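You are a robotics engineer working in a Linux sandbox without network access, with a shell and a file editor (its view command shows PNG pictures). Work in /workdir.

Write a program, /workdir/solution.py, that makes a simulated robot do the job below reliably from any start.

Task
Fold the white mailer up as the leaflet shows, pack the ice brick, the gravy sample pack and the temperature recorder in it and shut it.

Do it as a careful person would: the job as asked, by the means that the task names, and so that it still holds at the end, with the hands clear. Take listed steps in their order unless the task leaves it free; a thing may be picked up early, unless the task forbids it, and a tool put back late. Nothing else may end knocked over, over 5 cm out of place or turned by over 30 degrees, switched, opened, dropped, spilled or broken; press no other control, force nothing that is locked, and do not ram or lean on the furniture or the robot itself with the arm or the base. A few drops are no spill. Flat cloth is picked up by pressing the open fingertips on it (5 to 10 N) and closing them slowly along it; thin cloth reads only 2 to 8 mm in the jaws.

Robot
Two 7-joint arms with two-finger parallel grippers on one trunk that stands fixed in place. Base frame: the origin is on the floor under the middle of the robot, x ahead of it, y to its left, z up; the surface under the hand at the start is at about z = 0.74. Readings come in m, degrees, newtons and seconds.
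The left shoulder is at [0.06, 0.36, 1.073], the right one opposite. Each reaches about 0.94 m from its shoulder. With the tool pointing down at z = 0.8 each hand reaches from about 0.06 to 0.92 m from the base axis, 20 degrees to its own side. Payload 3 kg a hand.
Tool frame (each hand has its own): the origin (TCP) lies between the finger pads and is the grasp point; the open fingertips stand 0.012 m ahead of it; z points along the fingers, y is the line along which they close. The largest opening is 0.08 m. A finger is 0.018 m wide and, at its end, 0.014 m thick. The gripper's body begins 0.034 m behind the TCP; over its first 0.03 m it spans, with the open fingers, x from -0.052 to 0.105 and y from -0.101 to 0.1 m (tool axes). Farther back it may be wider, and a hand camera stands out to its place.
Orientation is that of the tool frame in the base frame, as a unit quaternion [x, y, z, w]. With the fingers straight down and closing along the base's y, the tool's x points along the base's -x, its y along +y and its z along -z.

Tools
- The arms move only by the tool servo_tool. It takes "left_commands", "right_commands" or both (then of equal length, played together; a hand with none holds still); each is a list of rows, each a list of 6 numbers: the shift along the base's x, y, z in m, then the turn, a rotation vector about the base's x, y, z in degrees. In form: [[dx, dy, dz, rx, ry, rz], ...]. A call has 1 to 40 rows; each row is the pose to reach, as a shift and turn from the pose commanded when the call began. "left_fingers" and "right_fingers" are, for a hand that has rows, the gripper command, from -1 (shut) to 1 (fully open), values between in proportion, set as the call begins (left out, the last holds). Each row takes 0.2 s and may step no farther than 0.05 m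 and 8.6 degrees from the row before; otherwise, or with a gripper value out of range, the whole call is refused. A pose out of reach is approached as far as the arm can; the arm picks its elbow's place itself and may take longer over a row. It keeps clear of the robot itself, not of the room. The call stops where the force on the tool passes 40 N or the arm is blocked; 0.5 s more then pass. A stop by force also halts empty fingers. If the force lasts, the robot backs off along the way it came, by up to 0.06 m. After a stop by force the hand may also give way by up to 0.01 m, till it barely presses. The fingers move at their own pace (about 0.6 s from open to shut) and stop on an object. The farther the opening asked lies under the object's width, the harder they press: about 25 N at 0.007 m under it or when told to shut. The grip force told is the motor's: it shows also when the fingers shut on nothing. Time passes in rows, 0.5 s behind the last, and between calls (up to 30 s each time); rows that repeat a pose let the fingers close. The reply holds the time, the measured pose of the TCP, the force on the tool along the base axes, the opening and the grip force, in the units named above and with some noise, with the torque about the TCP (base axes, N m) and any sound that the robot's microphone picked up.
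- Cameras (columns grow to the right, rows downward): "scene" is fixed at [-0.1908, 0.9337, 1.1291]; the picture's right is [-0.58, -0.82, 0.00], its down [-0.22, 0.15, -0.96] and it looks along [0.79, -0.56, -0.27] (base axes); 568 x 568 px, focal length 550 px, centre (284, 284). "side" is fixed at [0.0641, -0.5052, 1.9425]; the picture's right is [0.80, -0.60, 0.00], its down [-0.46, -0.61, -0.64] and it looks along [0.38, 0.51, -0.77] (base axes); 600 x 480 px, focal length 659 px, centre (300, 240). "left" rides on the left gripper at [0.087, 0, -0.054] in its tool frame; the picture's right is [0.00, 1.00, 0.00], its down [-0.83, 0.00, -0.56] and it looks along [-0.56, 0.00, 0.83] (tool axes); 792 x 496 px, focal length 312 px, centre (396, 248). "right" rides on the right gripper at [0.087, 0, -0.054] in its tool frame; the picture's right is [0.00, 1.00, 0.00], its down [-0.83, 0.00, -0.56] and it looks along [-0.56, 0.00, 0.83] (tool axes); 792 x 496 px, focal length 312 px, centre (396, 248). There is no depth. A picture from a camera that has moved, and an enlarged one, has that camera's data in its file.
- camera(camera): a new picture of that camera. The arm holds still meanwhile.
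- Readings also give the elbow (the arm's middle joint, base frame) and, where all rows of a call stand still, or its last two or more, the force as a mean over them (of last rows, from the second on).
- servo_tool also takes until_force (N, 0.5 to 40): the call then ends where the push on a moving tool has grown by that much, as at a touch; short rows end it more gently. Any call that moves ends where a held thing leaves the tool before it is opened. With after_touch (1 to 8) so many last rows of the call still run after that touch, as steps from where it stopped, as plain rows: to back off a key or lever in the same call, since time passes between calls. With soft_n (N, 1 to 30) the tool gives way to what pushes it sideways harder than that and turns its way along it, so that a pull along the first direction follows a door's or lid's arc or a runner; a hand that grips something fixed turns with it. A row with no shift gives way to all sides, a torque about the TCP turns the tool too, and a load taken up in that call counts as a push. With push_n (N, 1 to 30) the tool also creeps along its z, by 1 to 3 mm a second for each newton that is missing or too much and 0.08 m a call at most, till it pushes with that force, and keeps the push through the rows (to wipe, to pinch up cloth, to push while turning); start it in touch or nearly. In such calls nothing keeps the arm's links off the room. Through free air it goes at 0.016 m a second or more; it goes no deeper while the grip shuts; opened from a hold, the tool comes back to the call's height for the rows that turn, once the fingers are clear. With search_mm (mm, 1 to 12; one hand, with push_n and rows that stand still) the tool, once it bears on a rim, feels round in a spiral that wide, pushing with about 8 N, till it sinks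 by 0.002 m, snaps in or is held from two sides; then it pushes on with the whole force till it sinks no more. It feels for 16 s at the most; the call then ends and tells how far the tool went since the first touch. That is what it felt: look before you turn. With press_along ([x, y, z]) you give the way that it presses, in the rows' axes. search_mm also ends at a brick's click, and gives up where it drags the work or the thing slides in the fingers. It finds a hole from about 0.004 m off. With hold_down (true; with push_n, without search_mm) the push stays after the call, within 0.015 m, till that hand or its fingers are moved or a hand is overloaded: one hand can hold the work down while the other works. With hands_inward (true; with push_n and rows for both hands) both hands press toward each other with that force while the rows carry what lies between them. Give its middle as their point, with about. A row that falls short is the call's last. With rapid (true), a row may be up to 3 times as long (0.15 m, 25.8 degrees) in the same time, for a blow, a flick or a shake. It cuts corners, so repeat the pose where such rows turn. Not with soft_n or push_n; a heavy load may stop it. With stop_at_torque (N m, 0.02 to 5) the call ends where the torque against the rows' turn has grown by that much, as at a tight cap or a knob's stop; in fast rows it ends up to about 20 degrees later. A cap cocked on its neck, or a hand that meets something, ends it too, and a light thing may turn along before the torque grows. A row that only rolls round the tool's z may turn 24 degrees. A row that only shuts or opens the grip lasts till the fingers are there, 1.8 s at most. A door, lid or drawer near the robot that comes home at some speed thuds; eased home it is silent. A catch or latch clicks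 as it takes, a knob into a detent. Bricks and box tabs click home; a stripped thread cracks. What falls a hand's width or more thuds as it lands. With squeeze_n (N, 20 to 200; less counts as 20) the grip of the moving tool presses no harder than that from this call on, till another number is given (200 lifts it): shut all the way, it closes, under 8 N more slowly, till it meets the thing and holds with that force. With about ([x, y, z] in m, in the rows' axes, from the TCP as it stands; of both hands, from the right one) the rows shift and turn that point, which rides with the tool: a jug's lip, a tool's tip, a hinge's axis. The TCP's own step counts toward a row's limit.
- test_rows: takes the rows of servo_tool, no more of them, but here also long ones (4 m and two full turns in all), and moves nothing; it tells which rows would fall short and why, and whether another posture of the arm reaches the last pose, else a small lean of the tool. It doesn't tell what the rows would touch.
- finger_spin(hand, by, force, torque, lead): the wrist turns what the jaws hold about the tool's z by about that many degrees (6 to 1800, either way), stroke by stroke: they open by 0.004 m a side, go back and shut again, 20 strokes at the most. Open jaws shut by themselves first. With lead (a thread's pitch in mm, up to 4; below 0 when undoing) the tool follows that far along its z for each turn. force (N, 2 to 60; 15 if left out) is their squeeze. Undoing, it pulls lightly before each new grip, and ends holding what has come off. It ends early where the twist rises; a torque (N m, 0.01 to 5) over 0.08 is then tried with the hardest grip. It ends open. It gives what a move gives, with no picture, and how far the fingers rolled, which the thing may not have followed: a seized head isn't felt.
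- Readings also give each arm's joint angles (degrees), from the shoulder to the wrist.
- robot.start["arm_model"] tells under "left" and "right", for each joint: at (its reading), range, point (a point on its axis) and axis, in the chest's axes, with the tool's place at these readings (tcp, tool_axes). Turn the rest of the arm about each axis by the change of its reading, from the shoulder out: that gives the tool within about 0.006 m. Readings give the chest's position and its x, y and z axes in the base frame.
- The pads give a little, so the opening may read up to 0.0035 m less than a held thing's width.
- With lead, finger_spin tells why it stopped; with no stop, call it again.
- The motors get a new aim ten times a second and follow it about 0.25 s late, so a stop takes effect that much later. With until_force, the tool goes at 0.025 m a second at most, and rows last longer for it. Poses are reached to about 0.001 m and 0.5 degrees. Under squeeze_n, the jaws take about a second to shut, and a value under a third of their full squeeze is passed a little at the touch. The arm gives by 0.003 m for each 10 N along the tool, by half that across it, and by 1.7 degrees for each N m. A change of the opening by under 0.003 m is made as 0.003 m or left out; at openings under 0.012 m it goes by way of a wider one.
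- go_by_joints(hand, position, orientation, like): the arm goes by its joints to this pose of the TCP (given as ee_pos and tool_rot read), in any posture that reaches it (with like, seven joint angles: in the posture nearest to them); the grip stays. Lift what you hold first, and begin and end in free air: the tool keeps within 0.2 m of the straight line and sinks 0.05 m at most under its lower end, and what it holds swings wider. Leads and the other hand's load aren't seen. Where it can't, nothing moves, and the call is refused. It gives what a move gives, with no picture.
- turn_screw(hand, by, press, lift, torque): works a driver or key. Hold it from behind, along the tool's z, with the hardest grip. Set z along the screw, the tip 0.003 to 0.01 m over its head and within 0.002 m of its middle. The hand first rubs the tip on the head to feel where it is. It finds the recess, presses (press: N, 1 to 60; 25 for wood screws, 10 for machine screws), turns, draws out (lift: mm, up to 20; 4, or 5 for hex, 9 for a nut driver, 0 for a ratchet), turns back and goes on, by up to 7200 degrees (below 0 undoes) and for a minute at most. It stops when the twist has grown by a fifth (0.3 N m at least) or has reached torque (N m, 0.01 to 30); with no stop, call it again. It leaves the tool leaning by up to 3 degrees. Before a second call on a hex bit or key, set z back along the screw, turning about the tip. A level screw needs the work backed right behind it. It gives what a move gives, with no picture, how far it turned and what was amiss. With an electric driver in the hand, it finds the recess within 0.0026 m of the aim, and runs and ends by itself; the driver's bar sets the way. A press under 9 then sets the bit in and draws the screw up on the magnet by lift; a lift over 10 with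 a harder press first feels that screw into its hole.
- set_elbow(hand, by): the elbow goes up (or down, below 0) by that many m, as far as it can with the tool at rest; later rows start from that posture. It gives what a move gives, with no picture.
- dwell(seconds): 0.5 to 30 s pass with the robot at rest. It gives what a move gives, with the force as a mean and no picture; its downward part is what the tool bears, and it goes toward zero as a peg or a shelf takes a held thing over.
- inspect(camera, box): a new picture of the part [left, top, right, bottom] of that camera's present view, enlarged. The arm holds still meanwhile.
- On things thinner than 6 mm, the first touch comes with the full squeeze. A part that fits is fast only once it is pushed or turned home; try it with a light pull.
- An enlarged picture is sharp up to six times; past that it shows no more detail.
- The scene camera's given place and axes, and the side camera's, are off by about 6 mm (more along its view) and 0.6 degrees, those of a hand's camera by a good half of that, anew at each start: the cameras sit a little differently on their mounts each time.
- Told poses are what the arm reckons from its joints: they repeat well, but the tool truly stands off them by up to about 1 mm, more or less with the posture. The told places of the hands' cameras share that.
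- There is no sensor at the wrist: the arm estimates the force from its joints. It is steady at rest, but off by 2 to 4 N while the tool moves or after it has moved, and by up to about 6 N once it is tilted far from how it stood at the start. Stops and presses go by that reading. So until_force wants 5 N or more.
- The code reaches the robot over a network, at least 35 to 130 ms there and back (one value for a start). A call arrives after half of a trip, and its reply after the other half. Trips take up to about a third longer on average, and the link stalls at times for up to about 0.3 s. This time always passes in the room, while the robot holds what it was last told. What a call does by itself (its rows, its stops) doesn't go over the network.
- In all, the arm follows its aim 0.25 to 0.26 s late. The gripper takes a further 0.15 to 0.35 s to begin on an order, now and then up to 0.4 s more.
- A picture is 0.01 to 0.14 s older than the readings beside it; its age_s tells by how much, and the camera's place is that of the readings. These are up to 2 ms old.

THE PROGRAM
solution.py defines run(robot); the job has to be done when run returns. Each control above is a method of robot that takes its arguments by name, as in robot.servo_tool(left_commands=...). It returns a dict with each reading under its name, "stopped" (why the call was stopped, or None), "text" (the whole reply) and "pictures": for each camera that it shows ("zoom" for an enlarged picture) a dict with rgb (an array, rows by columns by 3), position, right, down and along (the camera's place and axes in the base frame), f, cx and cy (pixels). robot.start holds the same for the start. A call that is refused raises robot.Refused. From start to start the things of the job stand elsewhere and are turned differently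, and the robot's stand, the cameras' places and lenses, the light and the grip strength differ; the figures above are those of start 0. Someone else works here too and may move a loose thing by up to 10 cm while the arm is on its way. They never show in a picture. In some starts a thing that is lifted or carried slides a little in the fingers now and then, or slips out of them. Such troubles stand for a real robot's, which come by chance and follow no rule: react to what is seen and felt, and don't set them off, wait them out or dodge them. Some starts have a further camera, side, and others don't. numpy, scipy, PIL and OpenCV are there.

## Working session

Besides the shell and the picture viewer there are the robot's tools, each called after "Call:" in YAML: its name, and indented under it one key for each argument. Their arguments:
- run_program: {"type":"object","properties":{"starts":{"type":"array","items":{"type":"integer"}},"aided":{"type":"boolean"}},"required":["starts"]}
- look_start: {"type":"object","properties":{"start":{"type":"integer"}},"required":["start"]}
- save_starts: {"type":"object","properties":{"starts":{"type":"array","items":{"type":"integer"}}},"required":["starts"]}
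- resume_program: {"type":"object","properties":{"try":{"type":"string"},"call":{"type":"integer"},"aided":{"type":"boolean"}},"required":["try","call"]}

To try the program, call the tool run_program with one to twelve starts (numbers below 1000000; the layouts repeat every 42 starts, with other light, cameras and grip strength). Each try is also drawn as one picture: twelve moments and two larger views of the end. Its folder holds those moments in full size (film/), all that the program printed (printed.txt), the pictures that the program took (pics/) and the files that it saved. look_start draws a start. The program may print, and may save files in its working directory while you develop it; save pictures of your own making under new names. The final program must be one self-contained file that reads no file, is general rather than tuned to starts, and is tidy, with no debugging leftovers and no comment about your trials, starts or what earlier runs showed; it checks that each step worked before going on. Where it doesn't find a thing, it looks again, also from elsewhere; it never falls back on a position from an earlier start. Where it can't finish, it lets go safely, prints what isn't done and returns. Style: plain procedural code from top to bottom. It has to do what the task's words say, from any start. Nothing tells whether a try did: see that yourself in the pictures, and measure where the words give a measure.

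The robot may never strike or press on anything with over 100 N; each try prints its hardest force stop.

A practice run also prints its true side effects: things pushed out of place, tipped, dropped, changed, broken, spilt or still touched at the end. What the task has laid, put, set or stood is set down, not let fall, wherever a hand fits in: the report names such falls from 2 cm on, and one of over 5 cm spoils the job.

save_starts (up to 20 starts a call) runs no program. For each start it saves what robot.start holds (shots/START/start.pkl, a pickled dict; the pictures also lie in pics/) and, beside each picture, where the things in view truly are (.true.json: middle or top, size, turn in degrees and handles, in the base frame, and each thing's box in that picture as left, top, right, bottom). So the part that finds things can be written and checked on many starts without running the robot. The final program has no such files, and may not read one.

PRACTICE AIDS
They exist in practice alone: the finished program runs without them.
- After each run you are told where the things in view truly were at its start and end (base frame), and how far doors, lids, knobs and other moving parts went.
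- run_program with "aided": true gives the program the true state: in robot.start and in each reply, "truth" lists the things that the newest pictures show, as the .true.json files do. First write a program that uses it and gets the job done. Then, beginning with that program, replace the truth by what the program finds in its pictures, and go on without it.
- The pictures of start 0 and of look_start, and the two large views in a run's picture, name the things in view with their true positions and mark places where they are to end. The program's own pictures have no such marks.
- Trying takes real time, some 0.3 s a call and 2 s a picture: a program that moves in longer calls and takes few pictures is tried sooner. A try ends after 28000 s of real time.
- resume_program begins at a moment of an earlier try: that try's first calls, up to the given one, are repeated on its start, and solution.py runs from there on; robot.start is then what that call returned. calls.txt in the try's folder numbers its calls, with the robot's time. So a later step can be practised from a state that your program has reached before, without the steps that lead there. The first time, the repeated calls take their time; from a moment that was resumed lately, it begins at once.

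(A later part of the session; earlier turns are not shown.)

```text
truly, parts that move: white mailer front wall turns from 90 (shut) to 0 (open) degrees: 0 at the start, 0 to 108.5 on the way, 89.4 at the end; white mailer right front ear turns from 90 (shut) to 0 (open) degrees: -0 at the start, -0 to 146.3 on the way, 89.5 at the end; white mailer right outer wall turns from 90 (shut) to 0 (open) degrees: -0 at the start, -3.3 to 90.4 on the way, 89.6 at the end; white mailer left front ear turns from 90 (shut) to 0 (open) degrees: -0 at the start, -0 to 144.7 on the way, 89.5 at the end; white mailer back wall turns from 90 (shut) to 0 (open) degrees: -0 at the start, -0 to 155.1 on the way, 90.9 at the end; white mailer right wall top turns from 90 (shut) to 0 (open) degrees: 0 at the start, 0 to 99.4 on the way, 86.7 at the end; white mailer left outer wall turns from 90 (shut) to 0 (open) degrees: -0 at the start, -0.8 to 90.4 on the way, 89.6 at the end; white mailer right back ear turns from 90 (shut) to 0 (open) degrees: 0 at the start, -55.1 to 133 on the way, 89.5 at the end
The mailer is folded, packed and shut.

start 111: the program ran to its end; ended at 1186 s after 469 calls; force stops 0; side effects: none; picture: runs/101_start111/film.png
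truly, at the start (base frame, m): white mailer middle [0.433, 0.249, 0.741], turned -107.0 degrees; ice brick middle [0.447, -0.187, 0.748], turned 57.0 degrees; white mailer inside top [0.436, 0.247, 0.743], turned -107.0 degrees; gravy sample pack middle [0.508, -0.05, 0.748], turned 44.0 degrees; temperature recorder middle [0.72, -0.001, 0.748], turned -158.0 degrees; white mailer left back ear middle [0.557, 0.337, 0.741], turned to 0.0 degrees (shut 90.0, open 0.0); white mailer left outer wall middle [0.472, 0.376, 0.741], turned to -0.0 degrees (shut 90.0, open 0.0); white mailer left wall top middle [0.484, 0.412, 0.741], turned to 0.0 degrees (shut 90.0, open 0.0); white mailer back wall middle [0.522, 0.221, 0.741], turned to -0.0 degrees (shut 90.0, open 0.0); white mailer left lid wing middle [0.643, 0.301, 0.741], turned to 0.0 degrees (shut 90.0, open 0.0); white mailer left inner wall middle [0.495, 0.447, 0.741], turned to 0.0 degrees (shut 90.0, open 0.0); white mailer left front ear middle [0.381, 0.392, 0.741], turned to -0.0 degrees (shut 90.0, open 0.0); white mailer lid middle [0.61, 0.193, 0.741], turned to -0.0 degrees (shut 90.0, open 0.0); white mailer front wall middle [0.344, 0.276, 0.741], turned to 0.0 degrees (shut 90.0, open 0.0); white mailer right back ear middle [0.484, 0.105, 0.741], turned to 0.0 degrees (shut 90.0, open 0.0); white mailer tuck flap middle [0.694, 0.167, 0.741], turned to -0.0 degrees (shut 90.0, open 0.0)
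truly, at the end (base frame, m): white mailer middle [0.555, 0.084, 0.741], turned -91.0 degrees; ice brick middle [0.558, 0.112, 0.751], turned 1.0 degrees; white mailer inside top [0.559, 0.084, 0.743], turned -91.0 degrees; gravy sample pack middle [0.558, 0.057, 0.751], turned -1.0 degrees; temperature recorder middle [0.559, 0.085, 0.768], turned 179.0 degrees; white mailer left wall top middle [0.557, 0.179, 0.811], turned to 87.9 degrees (shut 90.0, open 0.0); white mailer left front ear middle [0.524, 0.18, 0.775], turned to 89.5 degrees (shut 90.0, open 0.0); white mailer left outer wall middle [0.557, 0.182, 0.776], turned to 89.6 degrees (shut 90.0, open 0.0); white mailer left inner wall middle [0.557, 0.175, 0.777], turned to 91.5 degrees (shut 90.0, open 0.0); white mailer left lid wing middle [0.558, 0.17, 0.782], turned to 92.7 degrees (shut 90.0, open 0.0); white mailer left back ear middle [0.589, 0.178, 0.774], turned to 89.5 degrees (shut 90.0, open 0.0); white mailer lid middle [0.556, 0.084, 0.808], turned to 91.5 degrees (shut 90.0, open 0.0); white mailer front wall middle [0.496, 0.085, 0.776], turned to 89.4 degrees (shut 90.0, open 0.0); white mailer tuck flap middle [0.499, 0.085, 0.775], turned to 88.1 degrees (shut 90.0, open 0.0)
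truly, parts that move: white mailer left back ear turns from 90 (shut) to 0 (open) degrees: 0 at the start, -57 to 139.6 on the way, 89.5 at the end; white mailer left outer wall turns from 90 (shut) to 0 (open) degrees: -0 at the start, -0.7 to 90.4 on the way, 89.6 at the end; white mailer left wall top turns from 90 (shut) to 0 (open) degrees: 0 at the start, -0.4 to 99.7 on the way, 87.9 at the end; white mailer back wall turns from 90 (shut) to 0 (open) degrees: -0 at the start, -0 to 155.7 on the way, 90.8 at the end; white mailer left lid wing turns from 90 (shut) to 0 (open) degrees: 0 at the start, 0 to 155.8 on the way, 92.7 at the end; white mailer left inner wall turns from 90 (shut) to 0 (open) degrees: 0 at the start, 0 to 111.2 on the way, 91.5 at the end; white mailer left front ear turns from 90 (shut) to 0 (open) degrees: -0 at the start, -0 to 146.3 on the way, 89.5 at the end; white mailer lid turns from 90 (shut) to 0 (open) degrees: -0 at the start, -1.4 to 91.5 on the way, 91.5 at the end
The mailer is folded, packed and shut.

start 95: the program ran to its end; ended at 1268 s after 508 calls; force stops 0; side effects: none; picture: runs/101_start95/film.png
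truly, at the start (base frame, m): white mailer middle [0.537, 0.253, 0.741], turned -96.0 degrees; ice brick middle [0.465, -0.157, 0.748], turned -47.0 degrees; white mailer inside top [0.541, 0.253, 0.743], turned -96.0 degrees; gravy sample pack middle [0.397, 0.034, 0.748], turned 104.0 degrees; temperature recorder middle [0.639, -0.116, 0.748], turned -93.0 degrees; white mailer left outer wall middle [0.551, 0.385, 0.741], turned to -0.0 degrees (shut 90.0, open 0.0); white mailer left front ear middle [0.458, 0.384, 0.741], turned to -0.0 degrees (shut 90.0, open 0.0); white mailer left wall top middle [0.556, 0.423, 0.741], turned to 0.0 degrees (shut 90.0, open 0.0); white mailer left back ear middle [0.642, 0.363, 0.741], turned to 0.0 degrees (shut 90.0, open 0.0); white mailer front wall middle [0.444, 0.263, 0.741], turned to 0.0 degrees (shut 90.0, open 0.0); white mailer left inner wall middle [0.56, 0.46, 0.741], turned to 0.0 degrees (shut 90.0, open 0.0); white mailer back wall middle [0.63, 0.243, 0.741], turned to -0.0 degrees (shut 90.0, open 0.0); white mailer left lid wing middle [0.734, 0.344, 0.741], turned to 0.0 degrees (shut 90.0, open 0.0); white mailer lid middle [0.721, 0.232, 0.741], turned to -0.0 degrees (shut 90.0, open 0.0); white mailer right outer wall middle [0.522, 0.121, 0.741], turned to -0.0 degrees (shut 90.0, open 0.0); white mailer right front ear middle [0.432, 0.143, 0.741], turned to -0.0 degrees (shut 90.0, open 0.0)
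truly, at the end (base frame, m): white mailer middle [0.539, 0.085, 0.741], turned -92.0 degrees; ice brick middle [0.542, 0.114, 0.751], turned 0.0 degrees; white mailer inside top [0.543, 0.085, 0.743], turned -92.0 degrees; gravy sample pack middle [0.541, 0.06, 0.751], turned -2.0 degrees; temperature recorder middle [0.543, 0.088, 0.768], turned 178.0 degrees; white mailer left wall top middle [0.542, 0.18, 0.811], turned to 88.7 degrees (shut 90.0, open 0.0); white mailer left front ear middle [0.51, 0.181, 0.775], turned to 89.5 degrees (shut 90.0, open 0.0); white mailer left outer wall middle [0.543, 0.184, 0.776], turned to 89.6 degrees (shut 90.0, open 0.0); white mailer left inner wall middle [0.542, 0.176, 0.777], turned to 90.7 degrees (shut 90.0, open 0.0); white mailer left lid wing middle [0.543, 0.17, 0.783], turned to 94.2 degrees (shut 90.0, open 0.0); white mailer left back ear middle [0.574, 0.179, 0.774], turned to 89.5 degrees (shut 90.0, open 0.0); white mailer lid middle [0.54, 0.085, 0.808], turned to 91.4 degrees (shut 90.0, open 0.0); white mailer front wall middle [0.48, 0.087, 0.776], turned to 89.4 degrees (shut 90.0, open 0.0); white mailer tuck flap middle [0.483, 0.087, 0.775], turned to 88.2 degrees (shut 90.0, open 0.0); white mailer back wall middle [0.598, 0.083, 0.776], turned to 90.9 degrees (shut 90.0, open 0.0)
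truly, parts that move: white mailer left outer wall turns from 90 (shut) to 0 (open) degrees: -0 at the start, -0.8 to 90.4 on the way, 89.6 at the end; white mailer left front ear turns from 90 (shut) to 0 (open) degrees: -0 at the start, -0 to 143.1 on the way, 89.5 at the end; white mailer left wall top turns from 90 (shut) to 0 (open) degrees: 0 at the start, -0.5 to 99.7 on the way, 88.7 at the end; white mailer left back ear turns from 90 (shut) to 0 (open) degrees: 0 at the start, -55.9 to 140.7 on the way, 89.5 at the end; white mailer front wall turns from 90 (shut) to 0 (open) degrees: 0 at the start, 0 to 109 on the way, 89.4 at the end; white mailer left inner wall turns from 90 (shut) to 0 (open) degrees: 0 at the start, 0 to 107.8 on the way, 90.7 at the end; white mailer back wall turns from 90 (shut) to 0 (open) degrees: -0 at the start, -0 to 155.3 on the way, 90.9 at the end; white mailer left lid wing turns from 90 (shut) to 0 (open) degrees: 0 at the start, 0 to 158.5 on the way, 94.2 at the end
Setback: stopped in row 3 (right hand): the held thing left the tool; the commanded pose is now the measured one
The mailer is folded, packed and shut.

start 104: the program ran to its end; ended at 1184 s after 472 calls; force stops 0; side effects: none; picture: runs/101_start104/film.png
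truly, at the start (base frame, m): white mailer middle [0.518, 0.237, 0.741], turned -125.0 degrees; ice brick middle [0.403, -0.186, 0.748], turned 59.0 degrees; white mailer inside top [0.521, 0.234, 0.743], turned -125.0 degrees; gravy sample pack middle [0.542, -0.13, 0.748], turned -101.0 degrees; temperature recorder middle [0.614, -0.199, 0.748], turned -89.0 degrees; white mailer left outer wall middle [0.594, 0.346, 0.741], turned to -0.0 degrees (shut 90.0, open 0.0); white mailer left front ear middle [0.512, 0.389, 0.741], turned to -0.0 degrees (shut 90.0, open 0.0); white mailer left wall top middle [0.616, 0.377, 0.741], turned to 0.0 degrees (shut 90.0, open 0.0); white mailer front wall middle [0.442, 0.29, 0.741], turned to 0.0 degrees (shut 90.0, open 0.0); white mailer left inner wall middle [0.637, 0.408, 0.741], turned to 0.0 degrees (shut 90.0, open 0.0); white mailer left back ear middle [0.663, 0.284, 0.741], turned to 0.0 degrees (shut 90.0, open 0.0); white mailer back wall middle [0.595, 0.183, 0.741], turned to -0.0 degrees (shut 90.0, open 0.0); white mailer right front ear middle [0.373, 0.19, 0.741], turned to -0.0 degrees (shut 90.0, open 0.0); white mailer left lid wing middle [0.735, 0.223, 0.741], turned to 0.0 degrees (shut 90.0, open 0.0); white mailer right lid wing middle [0.606, 0.038, 0.741], turned to 0.0 degrees (shut 90.0, open 0.0); white mailer right outer wall middle [0.442, 0.127, 0.741], turned to -0.0 degrees (shut 90.0, open 0.0)
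truly, at the end (base frame, m): white mailer middle [0.556, 0.083, 0.741], turned -91.0 degrees; ice brick middle [0.558, 0.112, 0.751], turned 2.0 degrees; white mailer inside top [0.56, 0.083, 0.743], turned -91.0 degrees; gravy sample pack middle [0.558, 0.054, 0.751], turned 180.0 degrees; temperature recorder middle [0.559, 0.083, 0.768], turned 179.0 degrees; white mailer left wall top middle [0.557, 0.178, 0.811], turned to 88.0 degrees (shut 90.0, open 0.0); white mailer left front ear middle [0.524, 0.178, 0.775], turned to 89.5 degrees (shut 90.0, open 0.0); white mailer left outer wall middle [0.557, 0.181, 0.776], turned to 89.6 degrees (shut 90.0, open 0.0); white mailer left lid wing middle [0.558, 0.169, 0.782], turned to 92.4 degrees (shut 90.0, open 0.0); white mailer left inner wall middle [0.557, 0.174, 0.777], turned to 91.4 degrees (shut 90.0, open 0.0); white mailer left back ear middle [0.589, 0.178, 0.774], turned to 89.5 degrees (shut 90.0, open 0.0); white mailer lid middle [0.556, 0.083, 0.808], turned to 91.4 degrees (shut 90.0, open 0.0); white mailer front wall middle [0.496, 0.084, 0.776], turned to 89.4 degrees (shut 90.0, open 0.0); white mailer tuck flap middle [0.499, 0.084, 0.775], turned to 88.2 degrees (shut 90.0, open 0.0)
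truly, parts that move: white mailer left outer wall turns from 90 (shut) to 0 (open) degrees: -0 at the start, -0.6 to 90.4 on the way, 89.6 at the end; white mailer left front ear turns from 90 (shut) to 0 (open) degrees: -0 at the start, -0 to 147.6 on the way, 89.5 at the end; white mailer left wall top turns from 90 (shut) to 0 (open) degrees: 0 at the start, -0.4 to 99.7 on the way, 88 at the end; white mailer front wall turns from 90 (shut) to 0 (open) degrees: 0 at the start, 0 to 108.8 on the way, 89.4 at the end; white mailer left inner wall turns from 90 (shut) to 0 (open) degrees: 0 at the start, 0 to 109.5 on the way, 91.4 at the end; white mailer left back ear turns from 90 (shut) to 0 (open) degrees: 0 at the start, -55.2 to 138.1 on the way, 89.5 at the end; white mailer back wall turns from 90 (shut) to 0 (open) degrees: -0 at the start, -0 to 155.1 on the way, 90.9 at the end; white mailer right front ear turns from 90 (shut) to 0 (open) degrees: -0 at the start, -0 to 142.2 on the way, 89.5 at the end
The mailer is folded, packed and shut.

start 90: the program ran to its end; ended at 1619 s after 639 calls; force stops 3, the hardest at 40 N; side effects: none; picture: runs/101_start90/film.png
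truly, at the start (base frame, m): white mailer middle [0.548, 0.261, 0.741], turned -130.0 degrees; ice brick middle [0.489, -0.002, 0.748], turned 37.0 degrees; white mailer inside top [0.551, 0.258, 0.743], turned -130.0 degrees; gravy sample pack middle [0.466, -0.153, 0.748], turned 33.0 degrees; temperature recorder middle [0.707, -0.08, 0.748], turned 12.0 degrees; white mailer left front ear middle [0.556, 0.413, 0.741], turned to -0.0 degrees (shut 90.0, open 0.0); white mailer left outer wall middle [0.633, 0.363, 0.741], turned to -0.0 degrees (shut 90.0, open 0.0); white mailer front wall middle [0.476, 0.321, 0.741], turned to 0.0 degrees (shut 90.0, open 0.0); white mailer left wall top middle [0.658, 0.391, 0.741], turned to 0.0 degrees (shut 90.0, open 0.0); white mailer right inner wall middle [0.413, 0.102, 0.741], turned to 0.0 degrees (shut 90.0, open 0.0); white mailer right lid wing middle [0.617, 0.055, 0.741], turned to 0.0 degrees (shut 90.0, open 0.0); white mailer right back ear middle [0.54, 0.109, 0.741], turned to 0.0 degrees (shut 90.0, open 0.0); white mailer left inner wall middle [0.682, 0.42, 0.741], turned to 0.0 degrees (shut 90.0, open 0.0); white mailer left back ear middle [0.696, 0.294, 0.741], turned to 0.0 degrees (shut 90.0, open 0.0); white mailer right wall top middle [0.437, 0.13, 0.741], turned to 0.0 degrees (shut 90.0, open 0.0); white mailer back wall middle [0.619, 0.201, 0.741], turned to -0.0 degrees (shut 90.0, open 0.0)
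truly, at the end (base frame, m): white mailer middle [0.539, 0.084, 0.741], turned -90.0 degrees; ice brick middle [0.54, 0.114, 0.751], turned 3.0 degrees; white mailer inside top [0.543, 0.084, 0.743], turned -90.0 degrees; gravy sample pack middle [0.542, 0.059, 0.751], turned 1.0 degrees; temperature recorder middle [0.543, 0.087, 0.768], turned 1.0 degrees; white mailer left wall top middle [0.538, 0.179, 0.811], turned to 88.6 degrees (shut 90.0, open 0.0); white mailer left lid wing middle [0.538, 0.169, 0.791], turned to 94.5 degrees (shut 90.0, open 0.0); white mailer left front ear middle [0.506, 0.179, 0.775], turned to 89.5 degrees (shut 90.0, open 0.0); white mailer left outer wall middle [0.538, 0.183, 0.776], turned to 89.6 degrees (shut 90.0, open 0.0); white mailer left inner wall middle [0.539, 0.176, 0.777], turned to 90.8 degrees (shut 90.0, open 0.0); white mailer left back ear middle [0.571, 0.18, 0.775], turned to 89.5 degrees (shut 90.0, open 0.0); white mailer lid middle [0.541, 0.084, 0.817], turned to 84.0 degrees (shut 90.0, open 0.0); white mailer tuck flap middle [0.484, 0.084, 0.792], turned to 94.8 degrees (shut 90.0, open 0.0); white mailer front wall middle [0.48, 0.084, 0.776], turned to 89.3 degrees (shut 90.0, open 0.0); white mailer back wall middle [0.598, 0.085, 0.776], turned to 89.8 degrees (shut 90.0, open 0.0)
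truly, parts that move: white mailer left front ear turns from 90 (shut) to 0 (open) degrees: -0 at the start, -0 to 145.9 on the way, 89.5 at the end; white mailer left outer wall turns from 90 (shut) to 0 (open) degrees: -0 at the start, -0.8 to 90.4 on the way, 89.6 at the end; white mailer front wall turns from 90 (shut) to 0 (open) degrees: 0 at the start, 0 to 107.8 on the way, 89.3 at the end; white mailer left wall top turns from 90 (shut) to 0 (open) degrees: 0 at the start, -0.5 to 99.8 on the way, 88.6 at the end; white mailer right inner wall turns from 90 (shut) to 0 (open) degrees: 0 at the start, 0 to 108.4 on the way, 90.6 at the end; white mailer right lid wing turns from 90 (shut) to 0 (open) degrees: 0 at the start, -0.6 to 155.7 on the way, 92.7 at the end; white mailer right back ear turns from 90 (shut) to 0 (open) degrees: 0 at the start, -53.9 to 134.1 on the way, 89.5 at the end; white mailer left inner wall turns from 90 (shut) to 0 (open) degrees: 0 at the start, 0 to 106.6 on the way, 90.8 at the end
Setback: stopped in row 13 (right hand): the force on the tool passed its limit at 40 N (the readings are from after the stop); the commanded pose is now the measured one
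Setback: stopped in row 13 (right hand): the force on the tool passed its limit at 40 N (the readings are from after the stop); the commanded pose is now the measured one
Setback: stopped in row 6 (right hand): the force on the tool passed its limit at 40 N (the readings are from after the stop); the commanded pose is now the measured one
Setback: stopped in row 7 (right hand): the held thing left the tool; the commanded pose is now the measured one
Stopped: five attempts failed. Not done: shutting the lid.

start 75: the program ran to its end; ended at 1212 s after 469 calls; force stops 0; side effects: none; picture: runs/101_start75/film.png
truly, at the start (base frame, m): white mailer middle [0.451, 0.331, 0.741], turned -55.0 degrees; ice brick middle [0.393, -0.129, 0.748], turned -148.0 degrees; white mailer inside top [0.454, 0.333, 0.743], turned -55.0 degrees; gravy sample pack middle [0.484, -0.015, 0.748], turned 139.0 degrees; temperature recorder middle [0.585, 0.042, 0.748], turned -110.0 degrees; white mailer left outer wall middle [0.375, 0.439, 0.741], turned to -0.0 degrees (shut 90.0, open 0.0); white mailer left back ear middle [0.457, 0.483, 0.741], turned to 0.0 degrees (shut 90.0, open 0.0); white mailer left wall top middle [0.353, 0.47, 0.741], turned to 0.0 degrees (shut 90.0, open 0.0); white mailer back wall middle [0.528, 0.384, 0.741], turned to -0.0 degrees (shut 90.0, open 0.0); white mailer left front ear middle [0.306, 0.377, 0.741], turned to -0.0 degrees (shut 90.0, open 0.0); white mailer front wall middle [0.375, 0.277, 0.741], turned to 0.0 degrees (shut 90.0, open 0.0); white mailer left inner wall middle [0.331, 0.501, 0.741], turned to 0.0 degrees (shut 90.0, open 0.0); white mailer right inner wall middle [0.571, 0.16, 0.741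], turned to 0.0 degrees (shut 90.0, open 0.0); white mailer left lid wing middle [0.538, 0.53, 0.741], turned to 0.0 degrees (shut 90.0, open 0.0); white mailer right wall top middle [0.549, 0.191, 0.741], turned to 0.0 degrees (shut 90.0, open 0.0); white mailer lid middle [0.603, 0.437, 0.741], turned to -0.0 degrees (shut 90.0, open 0.0)
truly, at the end (base frame, m): white mailer middle [0.552, 0.082, 0.741], turned -89.0 degrees; ice brick middle [0.553, 0.11, 0.751], turned -179.0 degrees; white mailer inside top [0.556, 0.082, 0.743], turned -89.0 degrees; gravy sample pack middle [0.556, 0.055, 0.751], turned -179.0 degrees; temperature recorder middle [0.556, 0.082, 0.768], turned -179.0 degrees; white mailer left wall top middle [0.55, 0.178, 0.811], turned to 89.0 degrees (shut 90.0, open 0.0); white mailer left front ear middle [0.517, 0.177, 0.775], turned to 89.5 degrees (shut 90.0, open 0.0); white mailer left outer wall middle [0.55, 0.181, 0.776], turned to 89.6 degrees (shut 90.0, open 0.0); white mailer left inner wall middle [0.55, 0.174, 0.777], turned to 90.4 degrees (shut 90.0, open 0.0); white mailer left lid wing middle [0.552, 0.168, 0.783], turned to 92.9 degrees (shut 90.0, open 0.0); white mailer left back ear middle [0.582, 0.178, 0.774], turned to 89.5 degrees (shut 90.0, open 0.0); white mailer lid middle [0.552, 0.082, 0.808], turned to 91.4 degrees (shut 90.0, open 0.0); white mailer front wall middle [0.492, 0.082, 0.776], turned to 89.4 degrees (shut 90.0, open 0.0); white mailer tuck flap middle [0.495, 0.082, 0.775], turned to 88.2 degrees (shut 90.0, open 0.0)
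truly, parts that move: white mailer left outer wall turns from 90 (shut) to 0 (open) degrees: -0 at the start, -0.8 to 90.4 on the way, 89.6 at the end; white mailer left back ear turns from 90 (shut) to 0 (open) degrees: 0 at the start, -56.6 to 138.1 on the way, 89.5 at the end; white mailer left wall top turns from 90 (shut) to 0 (open) degrees: 0 at the start, -0.5 to 99.6 on the way, 89 at the end; white mailer back wall turns from 90 (shut) to 0 (open) degrees: -0 at the start, -0 to 155.5 on the way, 90.9 at the end; white mailer left front ear turns from 90 (shut) to 0 (open) degrees: -0 at the start, -0 to 146.1 on the way, 89.5 at the end; white mailer front wall turns from 90 (shut) to 0 (open) degrees: 0 at the start, 0 to 107.8 on the way, 89.4 at the end; white mailer left inner wall turns from 90 (shut) to 0 (open) degrees: 0 at the start, 0 to 109 on the way, 90.4 at the end; white mailer right inner wall turns from 90 (shut) to 0 (open) degrees: 0 at the start, 0 to 104.5 on the way, 90.9 at the end
The mailer is folded, packed and shut.

start 110: the program ran to its end; ended at 1148 s after 451 calls; force stops 0; side effects: none; picture: runs/101_start110/film.png
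truly, at the start (base frame, m): white mailer middle [0.361, 0.145, 0.741], turned -89.0 degrees; ice brick middle [0.619, -0.164, 0.748], turned -163.0 degrees; white mailer inside top [0.365, 0.145, 0.743], turned -89.0 degrees; gravy sample pack middle [0.434, -0.187, 0.748], turned 98.0 degrees; temperature recorder middle [0.424, -0.334, 0.748], turned 142.0 degrees; white mailer lid middle [0.547, 0.149, 0.741], turned to -0.0 degrees (shut 90.0, open 0.0); white mailer back wall middle [0.455, 0.147, 0.741], turned to -0.0 degrees (shut 90.0, open 0.0); white mailer left lid wing middle [0.545, 0.261, 0.741], turned to 0.0 degrees (shut 90.0, open 0.0); white mailer left back ear middle [0.451, 0.268, 0.741], turned to 0.0 degrees (shut 90.0, open 0.0); white mailer tuck flap middle [0.635, 0.151, 0.741], turned to -0.0 degrees (shut 90.0, open 0.0); white mailer right lid wing middle [0.549, 0.036, 0.741], turned to 0.0 degrees (shut 90.0, open 0.0); white mailer right back ear middle [0.456, 0.026, 0.741], turned to 0.0 degrees (shut 90.0, open 0.0); white mailer left outer wall middle [0.359, 0.278, 0.741], turned to -0.0 degrees (shut 90.0, open 0.0); white mailer left wall top middle [0.358, 0.316, 0.741], turned to 0.0 degrees (shut 90.0, open 0.0); white mailer right outer wall middle [0.364, 0.012, 0.741], turned to -0.0 degrees (shut 90.0, open 0.0); white mailer left inner wall middle [0.357, 0.353, 0.741], turned to 0.0 degrees (shut 90.0, open 0.0)
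truly, at the end (base frame, m): white mailer middle [0.481, 0.082, 0.741], turned -90.0 degrees; ice brick middle [0.483, 0.112, 0.751], turned 180.0 degrees; white mailer inside top [0.485, 0.082, 0.743], turned -90.0 degrees; gravy sample pack middle [0.482, 0.056, 0.751], turned -1.0 degrees; temperature recorder middle [0.484, 0.084, 0.768], turned 180.0 degrees; white mailer left wall top middle [0.481, 0.177, 0.811], turned to 88.0 degrees (shut 90.0, open 0.0); white mailer left outer wall middle [0.481, 0.18, 0.776], turned to 89.6 degrees (shut 90.0, open 0.0); white mailer left front ear middle [0.448, 0.177, 0.775], turned to 89.5 degrees (shut 90.0, open 0.0); white mailer left lid wing middle [0.482, 0.167, 0.783], turned to 92.8 degrees (shut 90.0, open 0.0); white mailer left inner wall middle [0.481, 0.173, 0.777], turned to 91.4 degrees (shut 90.0, open 0.0); white mailer left back ear middle [0.513, 0.177, 0.774], turned to 89.5 degrees (shut 90.0, open 0.0); leaflet middle [0.805, 0.462, 0.873], turned -91.0 degrees; white mailer lid middle [0.481, 0.082, 0.808], turned to 91.3 degrees (shut 90.0, open 0.0); white mailer front wall middle [0.421, 0.082, 0.776], turned to 89.3 degrees (shut 90.0, open 0.0); white mailer tuck flap middle [0.424, 0.082, 0.775], turned to 88.3 degrees (shut 90.0, open 0.0); white mailer back wall middle [0.539, 0.081, 0.776], turned to 91.0 degrees (shut 90.0, open 0.0)
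truly, parts that move: white mailer lid turns from 90 (shut) to 0 (open) degrees: -0 at the start, -1.2 to 91.3 on the way, 91.3 at the end; white mailer back wall turns from 90 (shut) to 0 (open) degrees: -0 at the start, -0 to 154.6 on the way, 91 at the end; white mailer left lid wing turns from 90 (shut) to 0 (open) degrees: 0 at the start, 0 to 156 on the way, 92.8 at the end; white mailer left back ear turns from 90 (shut) to 0 (open) degrees: 0 at the start, -53.4 to 136.6 on the way, 89.5 at the end; white mailer tuck flap turns from 90 (shut) to 0 (open) degrees: -0 at the start, -0 to 112.3 on the way, 88.3 at the end; white mailer right lid wing turns from 90 (shut) to 0 (open) degrees: 0 at the start, -8.6 to 157.5 on the way, 93.6 at the end; white mailer right back ear turns from 90 (shut) to 0 (open) degrees: 0 at the start, -53.4 to 135.1 on the way, 89.5 at the end; white mailer left outer wall turns from 90 (shut) to 0 (open) degrees: -0 at the start, -0.7 to 90.4 on the way, 89.6 at the end
The mailer is folded, packed and shut.

start 87: the program ran to its end; ended at 1144 s after 447 calls; force stops 0; side effects: none; picture: runs/101_start87/film.png
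truly, at the start (base frame, m): white mailer middle [0.541, 0.143, 0.741], turned -26.0 degrees; ice brick middle [0.419, -0.265, 0.748], turned 35.0 degrees; white mailer inside top [0.543, 0.146, 0.743], turned -26.0 degrees; gravy sample pack middle [0.68, -0.27, 0.748], turned -150.0 degrees; temperature recorder middle [0.562, -0.197, 0.748], turned 64.0 degrees; white mailer lid middle [0.622, 0.31, 0.741], turned to -0.0 degrees (shut 90.0, open 0.0); white mailer back wall middle [0.582, 0.227, 0.741], turned to -0.0 degrees (shut 90.0, open 0.0); white mailer right lid wing middle [0.723, 0.261, 0.741], turned to 0.0 degrees (shut 90.0, open 0.0); white mailer right back ear middle [0.691, 0.173, 0.741], turned to 0.0 degrees (shut 90.0, open 0.0); white mailer tuck flap middle [0.66, 0.389, 0.741], turned to -0.0 degrees (shut 90.0, open 0.0); white mailer left lid wing middle [0.52, 0.359, 0.741], turned to 0.0 degrees (shut 90.0, open 0.0); white mailer left back ear middle [0.472, 0.279, 0.741], turned to 0.0 degrees (shut 90.0, open 0.0); white mailer right outer wall middle [0.661, 0.085, 0.741], turned to -0.0 degrees (shut 90.0, open 0.0); white mailer right wall top middle [0.695, 0.069, 0.741], turned to 0.0 degrees (shut 90.0, open 0.0); white mailer right inner wall middle [0.729, 0.052, 0.741], turned to 0.0 degrees (shut 90.0, open 0.0); white mailer left outer wall middle [0.421, 0.201, 0.741], turned to -0.0 degrees (shut 90.0, open 0.0)
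truly, at the end (base frame, m): white mailer middle [0.553, 0.083, 0.741], turned -91.0 degrees; ice brick middle [0.556, 0.112, 0.751], turned 0.0 degrees; white mailer inside top [0.557, 0.083, 0.743], turned -91.0 degrees; gravy sample pack middle [0.553, 0.055, 0.751], turned 179.0 degrees; temperature recorder middle [0.556, 0.083, 0.768], turned -1.0 degrees; white mailer left wall top middle [0.554, 0.178, 0.811], turned to 88.7 degrees (shut 90.0, open 0.0); white mailer left front ear middle [0.522, 0.179, 0.775], turned to 89.5 degrees (shut 90.0, open 0.0); white mailer left outer wall middle [0.555, 0.182, 0.776], turned to 89.6 degrees (shut 90.0, open 0.0); white mailer left inner wall middle [0.554, 0.174, 0.777], turned to 90.7 degrees (shut 90.0, open 0.0); white mailer left lid wing middle [0.556, 0.169, 0.783], turned to 93.2 degrees (shut 90.0, open 0.0); white mailer left back ear middle [0.587, 0.178, 0.774], turned to 89.5 degrees (shut 90.0, open 0.0); white mailer lid middle [0.553, 0.083, 0.808], turned to 91.4 degrees (shut 90.0, open 0.0); white mailer front wall middle [0.493, 0.084, 0.776], turned to 89.4 degrees (shut 90.0, open 0.0); white mailer tuck flap middle [0.496, 0.084, 0.775], turned to 88.2 degrees (shut 90.0, open 0.0)
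truly, parts that move: white mailer lid turns from 90 (shut) to 0 (open) degrees: -0 at the start, -1 to 91.4 on the way, 91.4 at the end; white mailer back wall turns from 90 (shut) to 0 (open) degrees: -0 at the start, -0 to 155.6 on the way, 90.9 at the end; white mailer right lid wing turns from 90 (shut) to 0 (open) degrees: 0 at the start, -6.5 to 158.6 on the way, 94.7 at the end; white mailer right back ear turns from 90 (shut) to 0 (open) degrees: 0 at the start, -56.7 to 136.5 on the way, 89.5 at the end; white mailer tuck flap turns from 90 (shut) to 0 (open) degrees: -0 at the start, -0 to 113.8 on the way, 88.2 at the end; white mailer left lid wing turns from 90 (shut) to 0 (open) degrees: 0 at the start, 0 to 156.8 on the way, 93.2 at the end; white mailer left back ear turns from 90 (shut) to 0 (open) degrees: 0 at the start, -56.7 to 140.5 on the way, 89.5 at the end; white mailer right outer wall turns from 90 (shut) to 0 (open) degrees: -0 at the start, -3.6 to 90.4 on the way, 89.6 at the end
Setback: the temperature recorder is not in the fingers
The mailer is folded, packed and shut.

start 115: the program ran to its end; ended at 1110 s after 433 calls; force stops 0; side effects: none; picture: runs/101_start115/film.png
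truly, at the start (base frame, m): white mailer middle [0.508, 0.097, 0.741], turned -98.0 degrees; ice brick middle [0.511, -0.283, 0.748], turned 71.0 degrees; white mailer inside top [0.512, 0.097, 0.743], turned -98.0 degrees; gravy sample pack middle [0.623, -0.141, 0.748], turned 111.0 degrees; temperature recorder middle [0.695, -0.317, 0.748], turned 165.0 degrees; white mailer left lid wing middle [0.708, 0.183, 0.741], turned to 0.0 degrees (shut 90.0, open 0.0); white mailer left back ear middle [0.617, 0.204, 0.741], turned to 0.0 degrees (shut 90.0, open 0.0); white mailer lid middle [0.692, 0.071, 0.741], turned to -0.0 degrees (shut 90.0, open 0.0); white mailer back wall middle [0.601, 0.084, 0.741], turned to -0.0 degrees (shut 90.0, open 0.0); white mailer tuck flap middle [0.779, 0.059, 0.741], turned to -0.0 degrees (shut 90.0, open 0.0); white mailer left outer wall middle [0.527, 0.229, 0.741], turned to -0.0 degrees (shut 90.0, open 0.0); white mailer left wall top middle [0.532, 0.267, 0.741], turned to 0.0 degrees (shut 90.0, open 0.0); white mailer right lid wing middle [0.676, -0.041, 0.741], turned to 0.0 degrees (shut 90.0, open 0.0); white mailer left inner wall middle [0.538, 0.303, 0.741], turned to 0.0 degrees (shut 90.0, open 0.0); white mailer right back ear middle [0.582, -0.036, 0.741], turned to 0.0 degrees (shut 90.0, open 0.0); white mailer left front ear middle [0.434, 0.231, 0.741], turned to -0.0 degrees (shut 90.0, open 0.0)
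truly, at the end (base frame, m): white mailer middle [0.554, 0.084, 0.741], turned -91.0 degrees; ice brick middle [0.557, 0.112, 0.751], turned 1.0 degrees; white mailer inside top [0.558, 0.084, 0.743], turned -91.0 degrees; gravy sample pack middle [0.556, 0.058, 0.751], turned -1.0 degrees; temperature recorder middle [0.557, 0.085, 0.768], turned 179.0 degrees; white mailer left wall top middle [0.556, 0.18, 0.811], turned to 88.9 degrees (shut 90.0, open 0.0); white mailer left front ear middle [0.523, 0.18, 0.775], turned to 89.5 degrees (shut 90.0, open 0.0); white mailer left outer wall middle [0.556, 0.183, 0.776], turned to 89.6 degrees (shut 90.0, open 0.0); white mailer left lid wing middle [0.557, 0.17, 0.783], turned to 92.8 degrees (shut 90.0, open 0.0); white mailer left inner wall middle [0.556, 0.176, 0.777], turned to 90.5 degrees (shut 90.0, open 0.0); white mailer left back ear middle [0.588, 0.179, 0.774], turned to 89.5 degrees (shut 90.0, open 0.0); white mailer lid middle [0.554, 0.084, 0.808], turned to 91.3 degrees (shut 90.0, open 0.0); white mailer front wall middle [0.495, 0.086, 0.776], turned to 89.4 degrees (shut 90.0, open 0.0); white mailer tuck flap middle [0.498, 0.085, 0.775], turned to 88.3 degrees (shut 90.0, open 0.0)
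truly, parts that move: white mailer left lid wing turns from 90 (shut) to 0 (open) degrees: 0 at the start, 0 to 156.1 on the way, 92.8 at the end; white mailer left back ear turns from 90 (shut) to 0 (open) degrees: 0 at the start, -54.1 to 138.7 on the way, 89.5 at the end; white mailer lid turns from 90 (shut) to 0 (open) degrees: -0 at the start, -1.1 to 91.4 on the way, 91.3 at the end; white mailer back wall turns from 90 (shut) to 0 (open) degrees: -0 at the start, -0 to 154.8 on the way, 91 at the end; white mailer tuck flap turns from 90 (shut) to 0 (open) degrees: -0 at the start, -0.1 to 111.3 on the way, 88.3 at the end; white mailer left outer wall turns from 90 (shut) to 0 (open) degrees: -0 at the start, -0.6 to 90.4 on the way, 89.6 at the end; white mailer left wall top turns from 90 (shut) to 0 (open) degrees: 0 at the start, -0.5 to 99.7 on the way, 88.9 at the end; white mailer right lid wing turns from 90 (shut) to 0 (open) degrees: 0 at the start, -7.9 to 157.6 on the way, 93.9 at the end
The mailer is folded, packed and shut.

start 78: the program ran to its end; ended at 1163 s after 446 calls; force stops 0; side effects: none; picture: runs/101_start78/film.png
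truly, at the start (base frame, m): white mailer middle [0.583, 0.207, 0.741], turned -74.0 degrees; ice brick middle [0.731, -0.084, 0.748], turned 48.0 degrees; white mailer inside top [0.587, 0.208, 0.743], turned -74.0 degrees; gravy sample pack middle [0.557, -0.137, 0.748], turned -90.0 degrees; temperature recorder middle [0.651, -0.227, 0.748], turned -58.0 degrees; white mailer left outer wall middle [0.546, 0.334, 0.741], turned to -0.0 degrees (shut 90.0, open 0.0); white mailer left back ear middle [0.637, 0.349, 0.741], turned to 0.0 degrees (shut 90.0, open 0.0); white mailer left wall top middle [0.535, 0.37, 0.741], turned to 0.0 degrees (shut 90.0, open 0.0); white mailer back wall middle [0.673, 0.233, 0.741], turned to -0.0 degrees (shut 90.0, open 0.0); white mailer left front ear middle [0.46, 0.297, 0.741], turned to -0.0 degrees (shut 90.0, open 0.0); white mailer left inner wall middle [0.524, 0.406, 0.741], turned to 0.0 degrees (shut 90.0, open 0.0); white mailer front wall middle [0.494, 0.18, 0.741], turned to 0.0 degrees (shut 90.0, open 0.0); white mailer left lid wing middle [0.729, 0.367, 0.741], turned to 0.0 degrees (shut 90.0, open 0.0); white mailer right inner wall middle [0.642, 0.007, 0.741], turned to 0.0 degrees (shut 90.0, open 0.0); white mailer lid middle [0.761, 0.259, 0.741], turned to -0.0 degrees (shut 90.0, open 0.0); white mailer right back ear middle [0.706, 0.116, 0.741], turned to 0.0 degrees (shut 90.0, open 0.0)
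truly, at the end (base frame, m): white mailer middle [0.556, 0.08, 0.741], turned -92.0 degrees; ice brick middle [0.559, 0.108, 0.751], turned 0.0 degrees; white mailer inside top [0.56, 0.08, 0.743], turned -92.0 degrees; gravy sample pack middle [0.558, 0.052, 0.751], turned 178.0 degrees; temperature recorder middle [0.559, 0.081, 0.768], turned -1.0 degrees; white mailer left wall top middle [0.559, 0.176, 0.811], turned to 88.8 degrees (shut 90.0, open 0.0); white mailer left front ear middle [0.526, 0.177, 0.775], turned to 89.5 degrees (shut 90.0, open 0.0); white mailer left outer wall middle [0.559, 0.179, 0.776], turned to 89.6 degrees (shut 90.0, open 0.0); white mailer left inner wall middle [0.559, 0.172, 0.777], turned to 90.6 degrees (shut 90.0, open 0.0); white mailer left lid wing middle [0.56, 0.166, 0.783], turned to 92.9 degrees (shut 90.0, open 0.0); white mailer left back ear middle [0.591, 0.175, 0.774], turned to 89.5 degrees (shut 90.0, open 0.0); white mailer lid middle [0.557, 0.08, 0.808], turned to 91.3 degrees (shut 90.0, open 0.0); white mailer front wall middle [0.497, 0.082, 0.776], turned to 89.4 degrees (shut 90.0, open 0.0); white mailer tuck flap middle [0.5, 0.082, 0.775], turned to 88.3 degrees (shut 90.0, open 0.0)
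truly, parts that move: white mailer left outer wall turns from 90 (shut) to 0 (open) degrees: -0 at the start, -0.5 to 90.4 on the way, 89.6 at the end; white mailer left back ear turns from 90 (shut) to 0 (open) degrees: 0 at the start, -54.2 to 138.3 on the way, 89.5 at the end; white mailer left wall top turns from 90 (shut) to 0 (open) degrees: 0 at the start, -0.5 to 99.6 on the way, 88.8 at the end; white mailer back wall turns from 90 (shut) to 0 (open) degrees: -0 at the start, -0 to 154.8 on the way, 91 at the end; white mailer left front ear turns from 90 (shut) to 0 (open) degrees: -0 at the start, -0 to 148.9 on the way, 89.5 at the end; white mailer left inner wall turns from 90 (shut) to 0 (open) degrees: 0 at the start, 0 to 106.9 on the way, 90.6 at the end; white mailer front wall turns from 90 (shut) to 0 (open) degrees: 0 at the start, 0 to 108.4 on the way, 89.4 at the end; white mailer left lid wing turns from 90 (shut) to 0 (open) degrees: 0 at the start, 0 to 156.3 on the way, 92.9 at the end
The mailer is folded, packed and shut.
```

```bash
cd /workdir; cmp solution.py dev/sol.py && echo same; ls runs/101_start90 | head; ls runs/101_start90/film; ls runs/101_start90/pics | grep png | tail -25; cat runs/101_start90/printed.txt | tail -30; wc -l runs/101_start90/calls.txt
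```

```text
same
calls.txt
film
film.png
pics
printed.txt
solution.py
00_0s.png
01_58s.png
02_97s.png
03_160s.png
04_226s.png
05_364s.png
06_509s.png
07_756s.png
08_885s.png
09_1102s.png
10_1310s.png
11_1619s.png
508_right.png
521_right.png
523_right.png
537_right.png
541_left.png
552_right.png
561_right.png
565_left.png
572_right.png
582_right.png
584_right.png
593_right.png
600_right.png
606_left.png
615_left.png
621_right.png
637_right.png
639_right.png
651_right.png
653_right.png
666_right.png
668_right.png
681_right.png
683_right.png
695_right.png
Setback: stopped in row 13 (right hand): the force on the tool passed its limit at 40 N (the readings are from after the stop); the commanded pose is now the measured one
Setback: stopped in row 13 (right hand): the force on the tool passed its limit at 40 N (the readings are from after the stop); the commanded pose is now the measured one
Setback: stopped in row 6 (right hand): the force on the tool passed its limit at 40 N (the readings are from after the stop); the commanded pose is now the measured one
Setback: stopped in row 7 (right hand): the held thing left the tool; the commanded pose is now the measured one
Stopped: five attempts failed. Not done: shutting the lid.
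639 runs/101_start90/calls.txt
```

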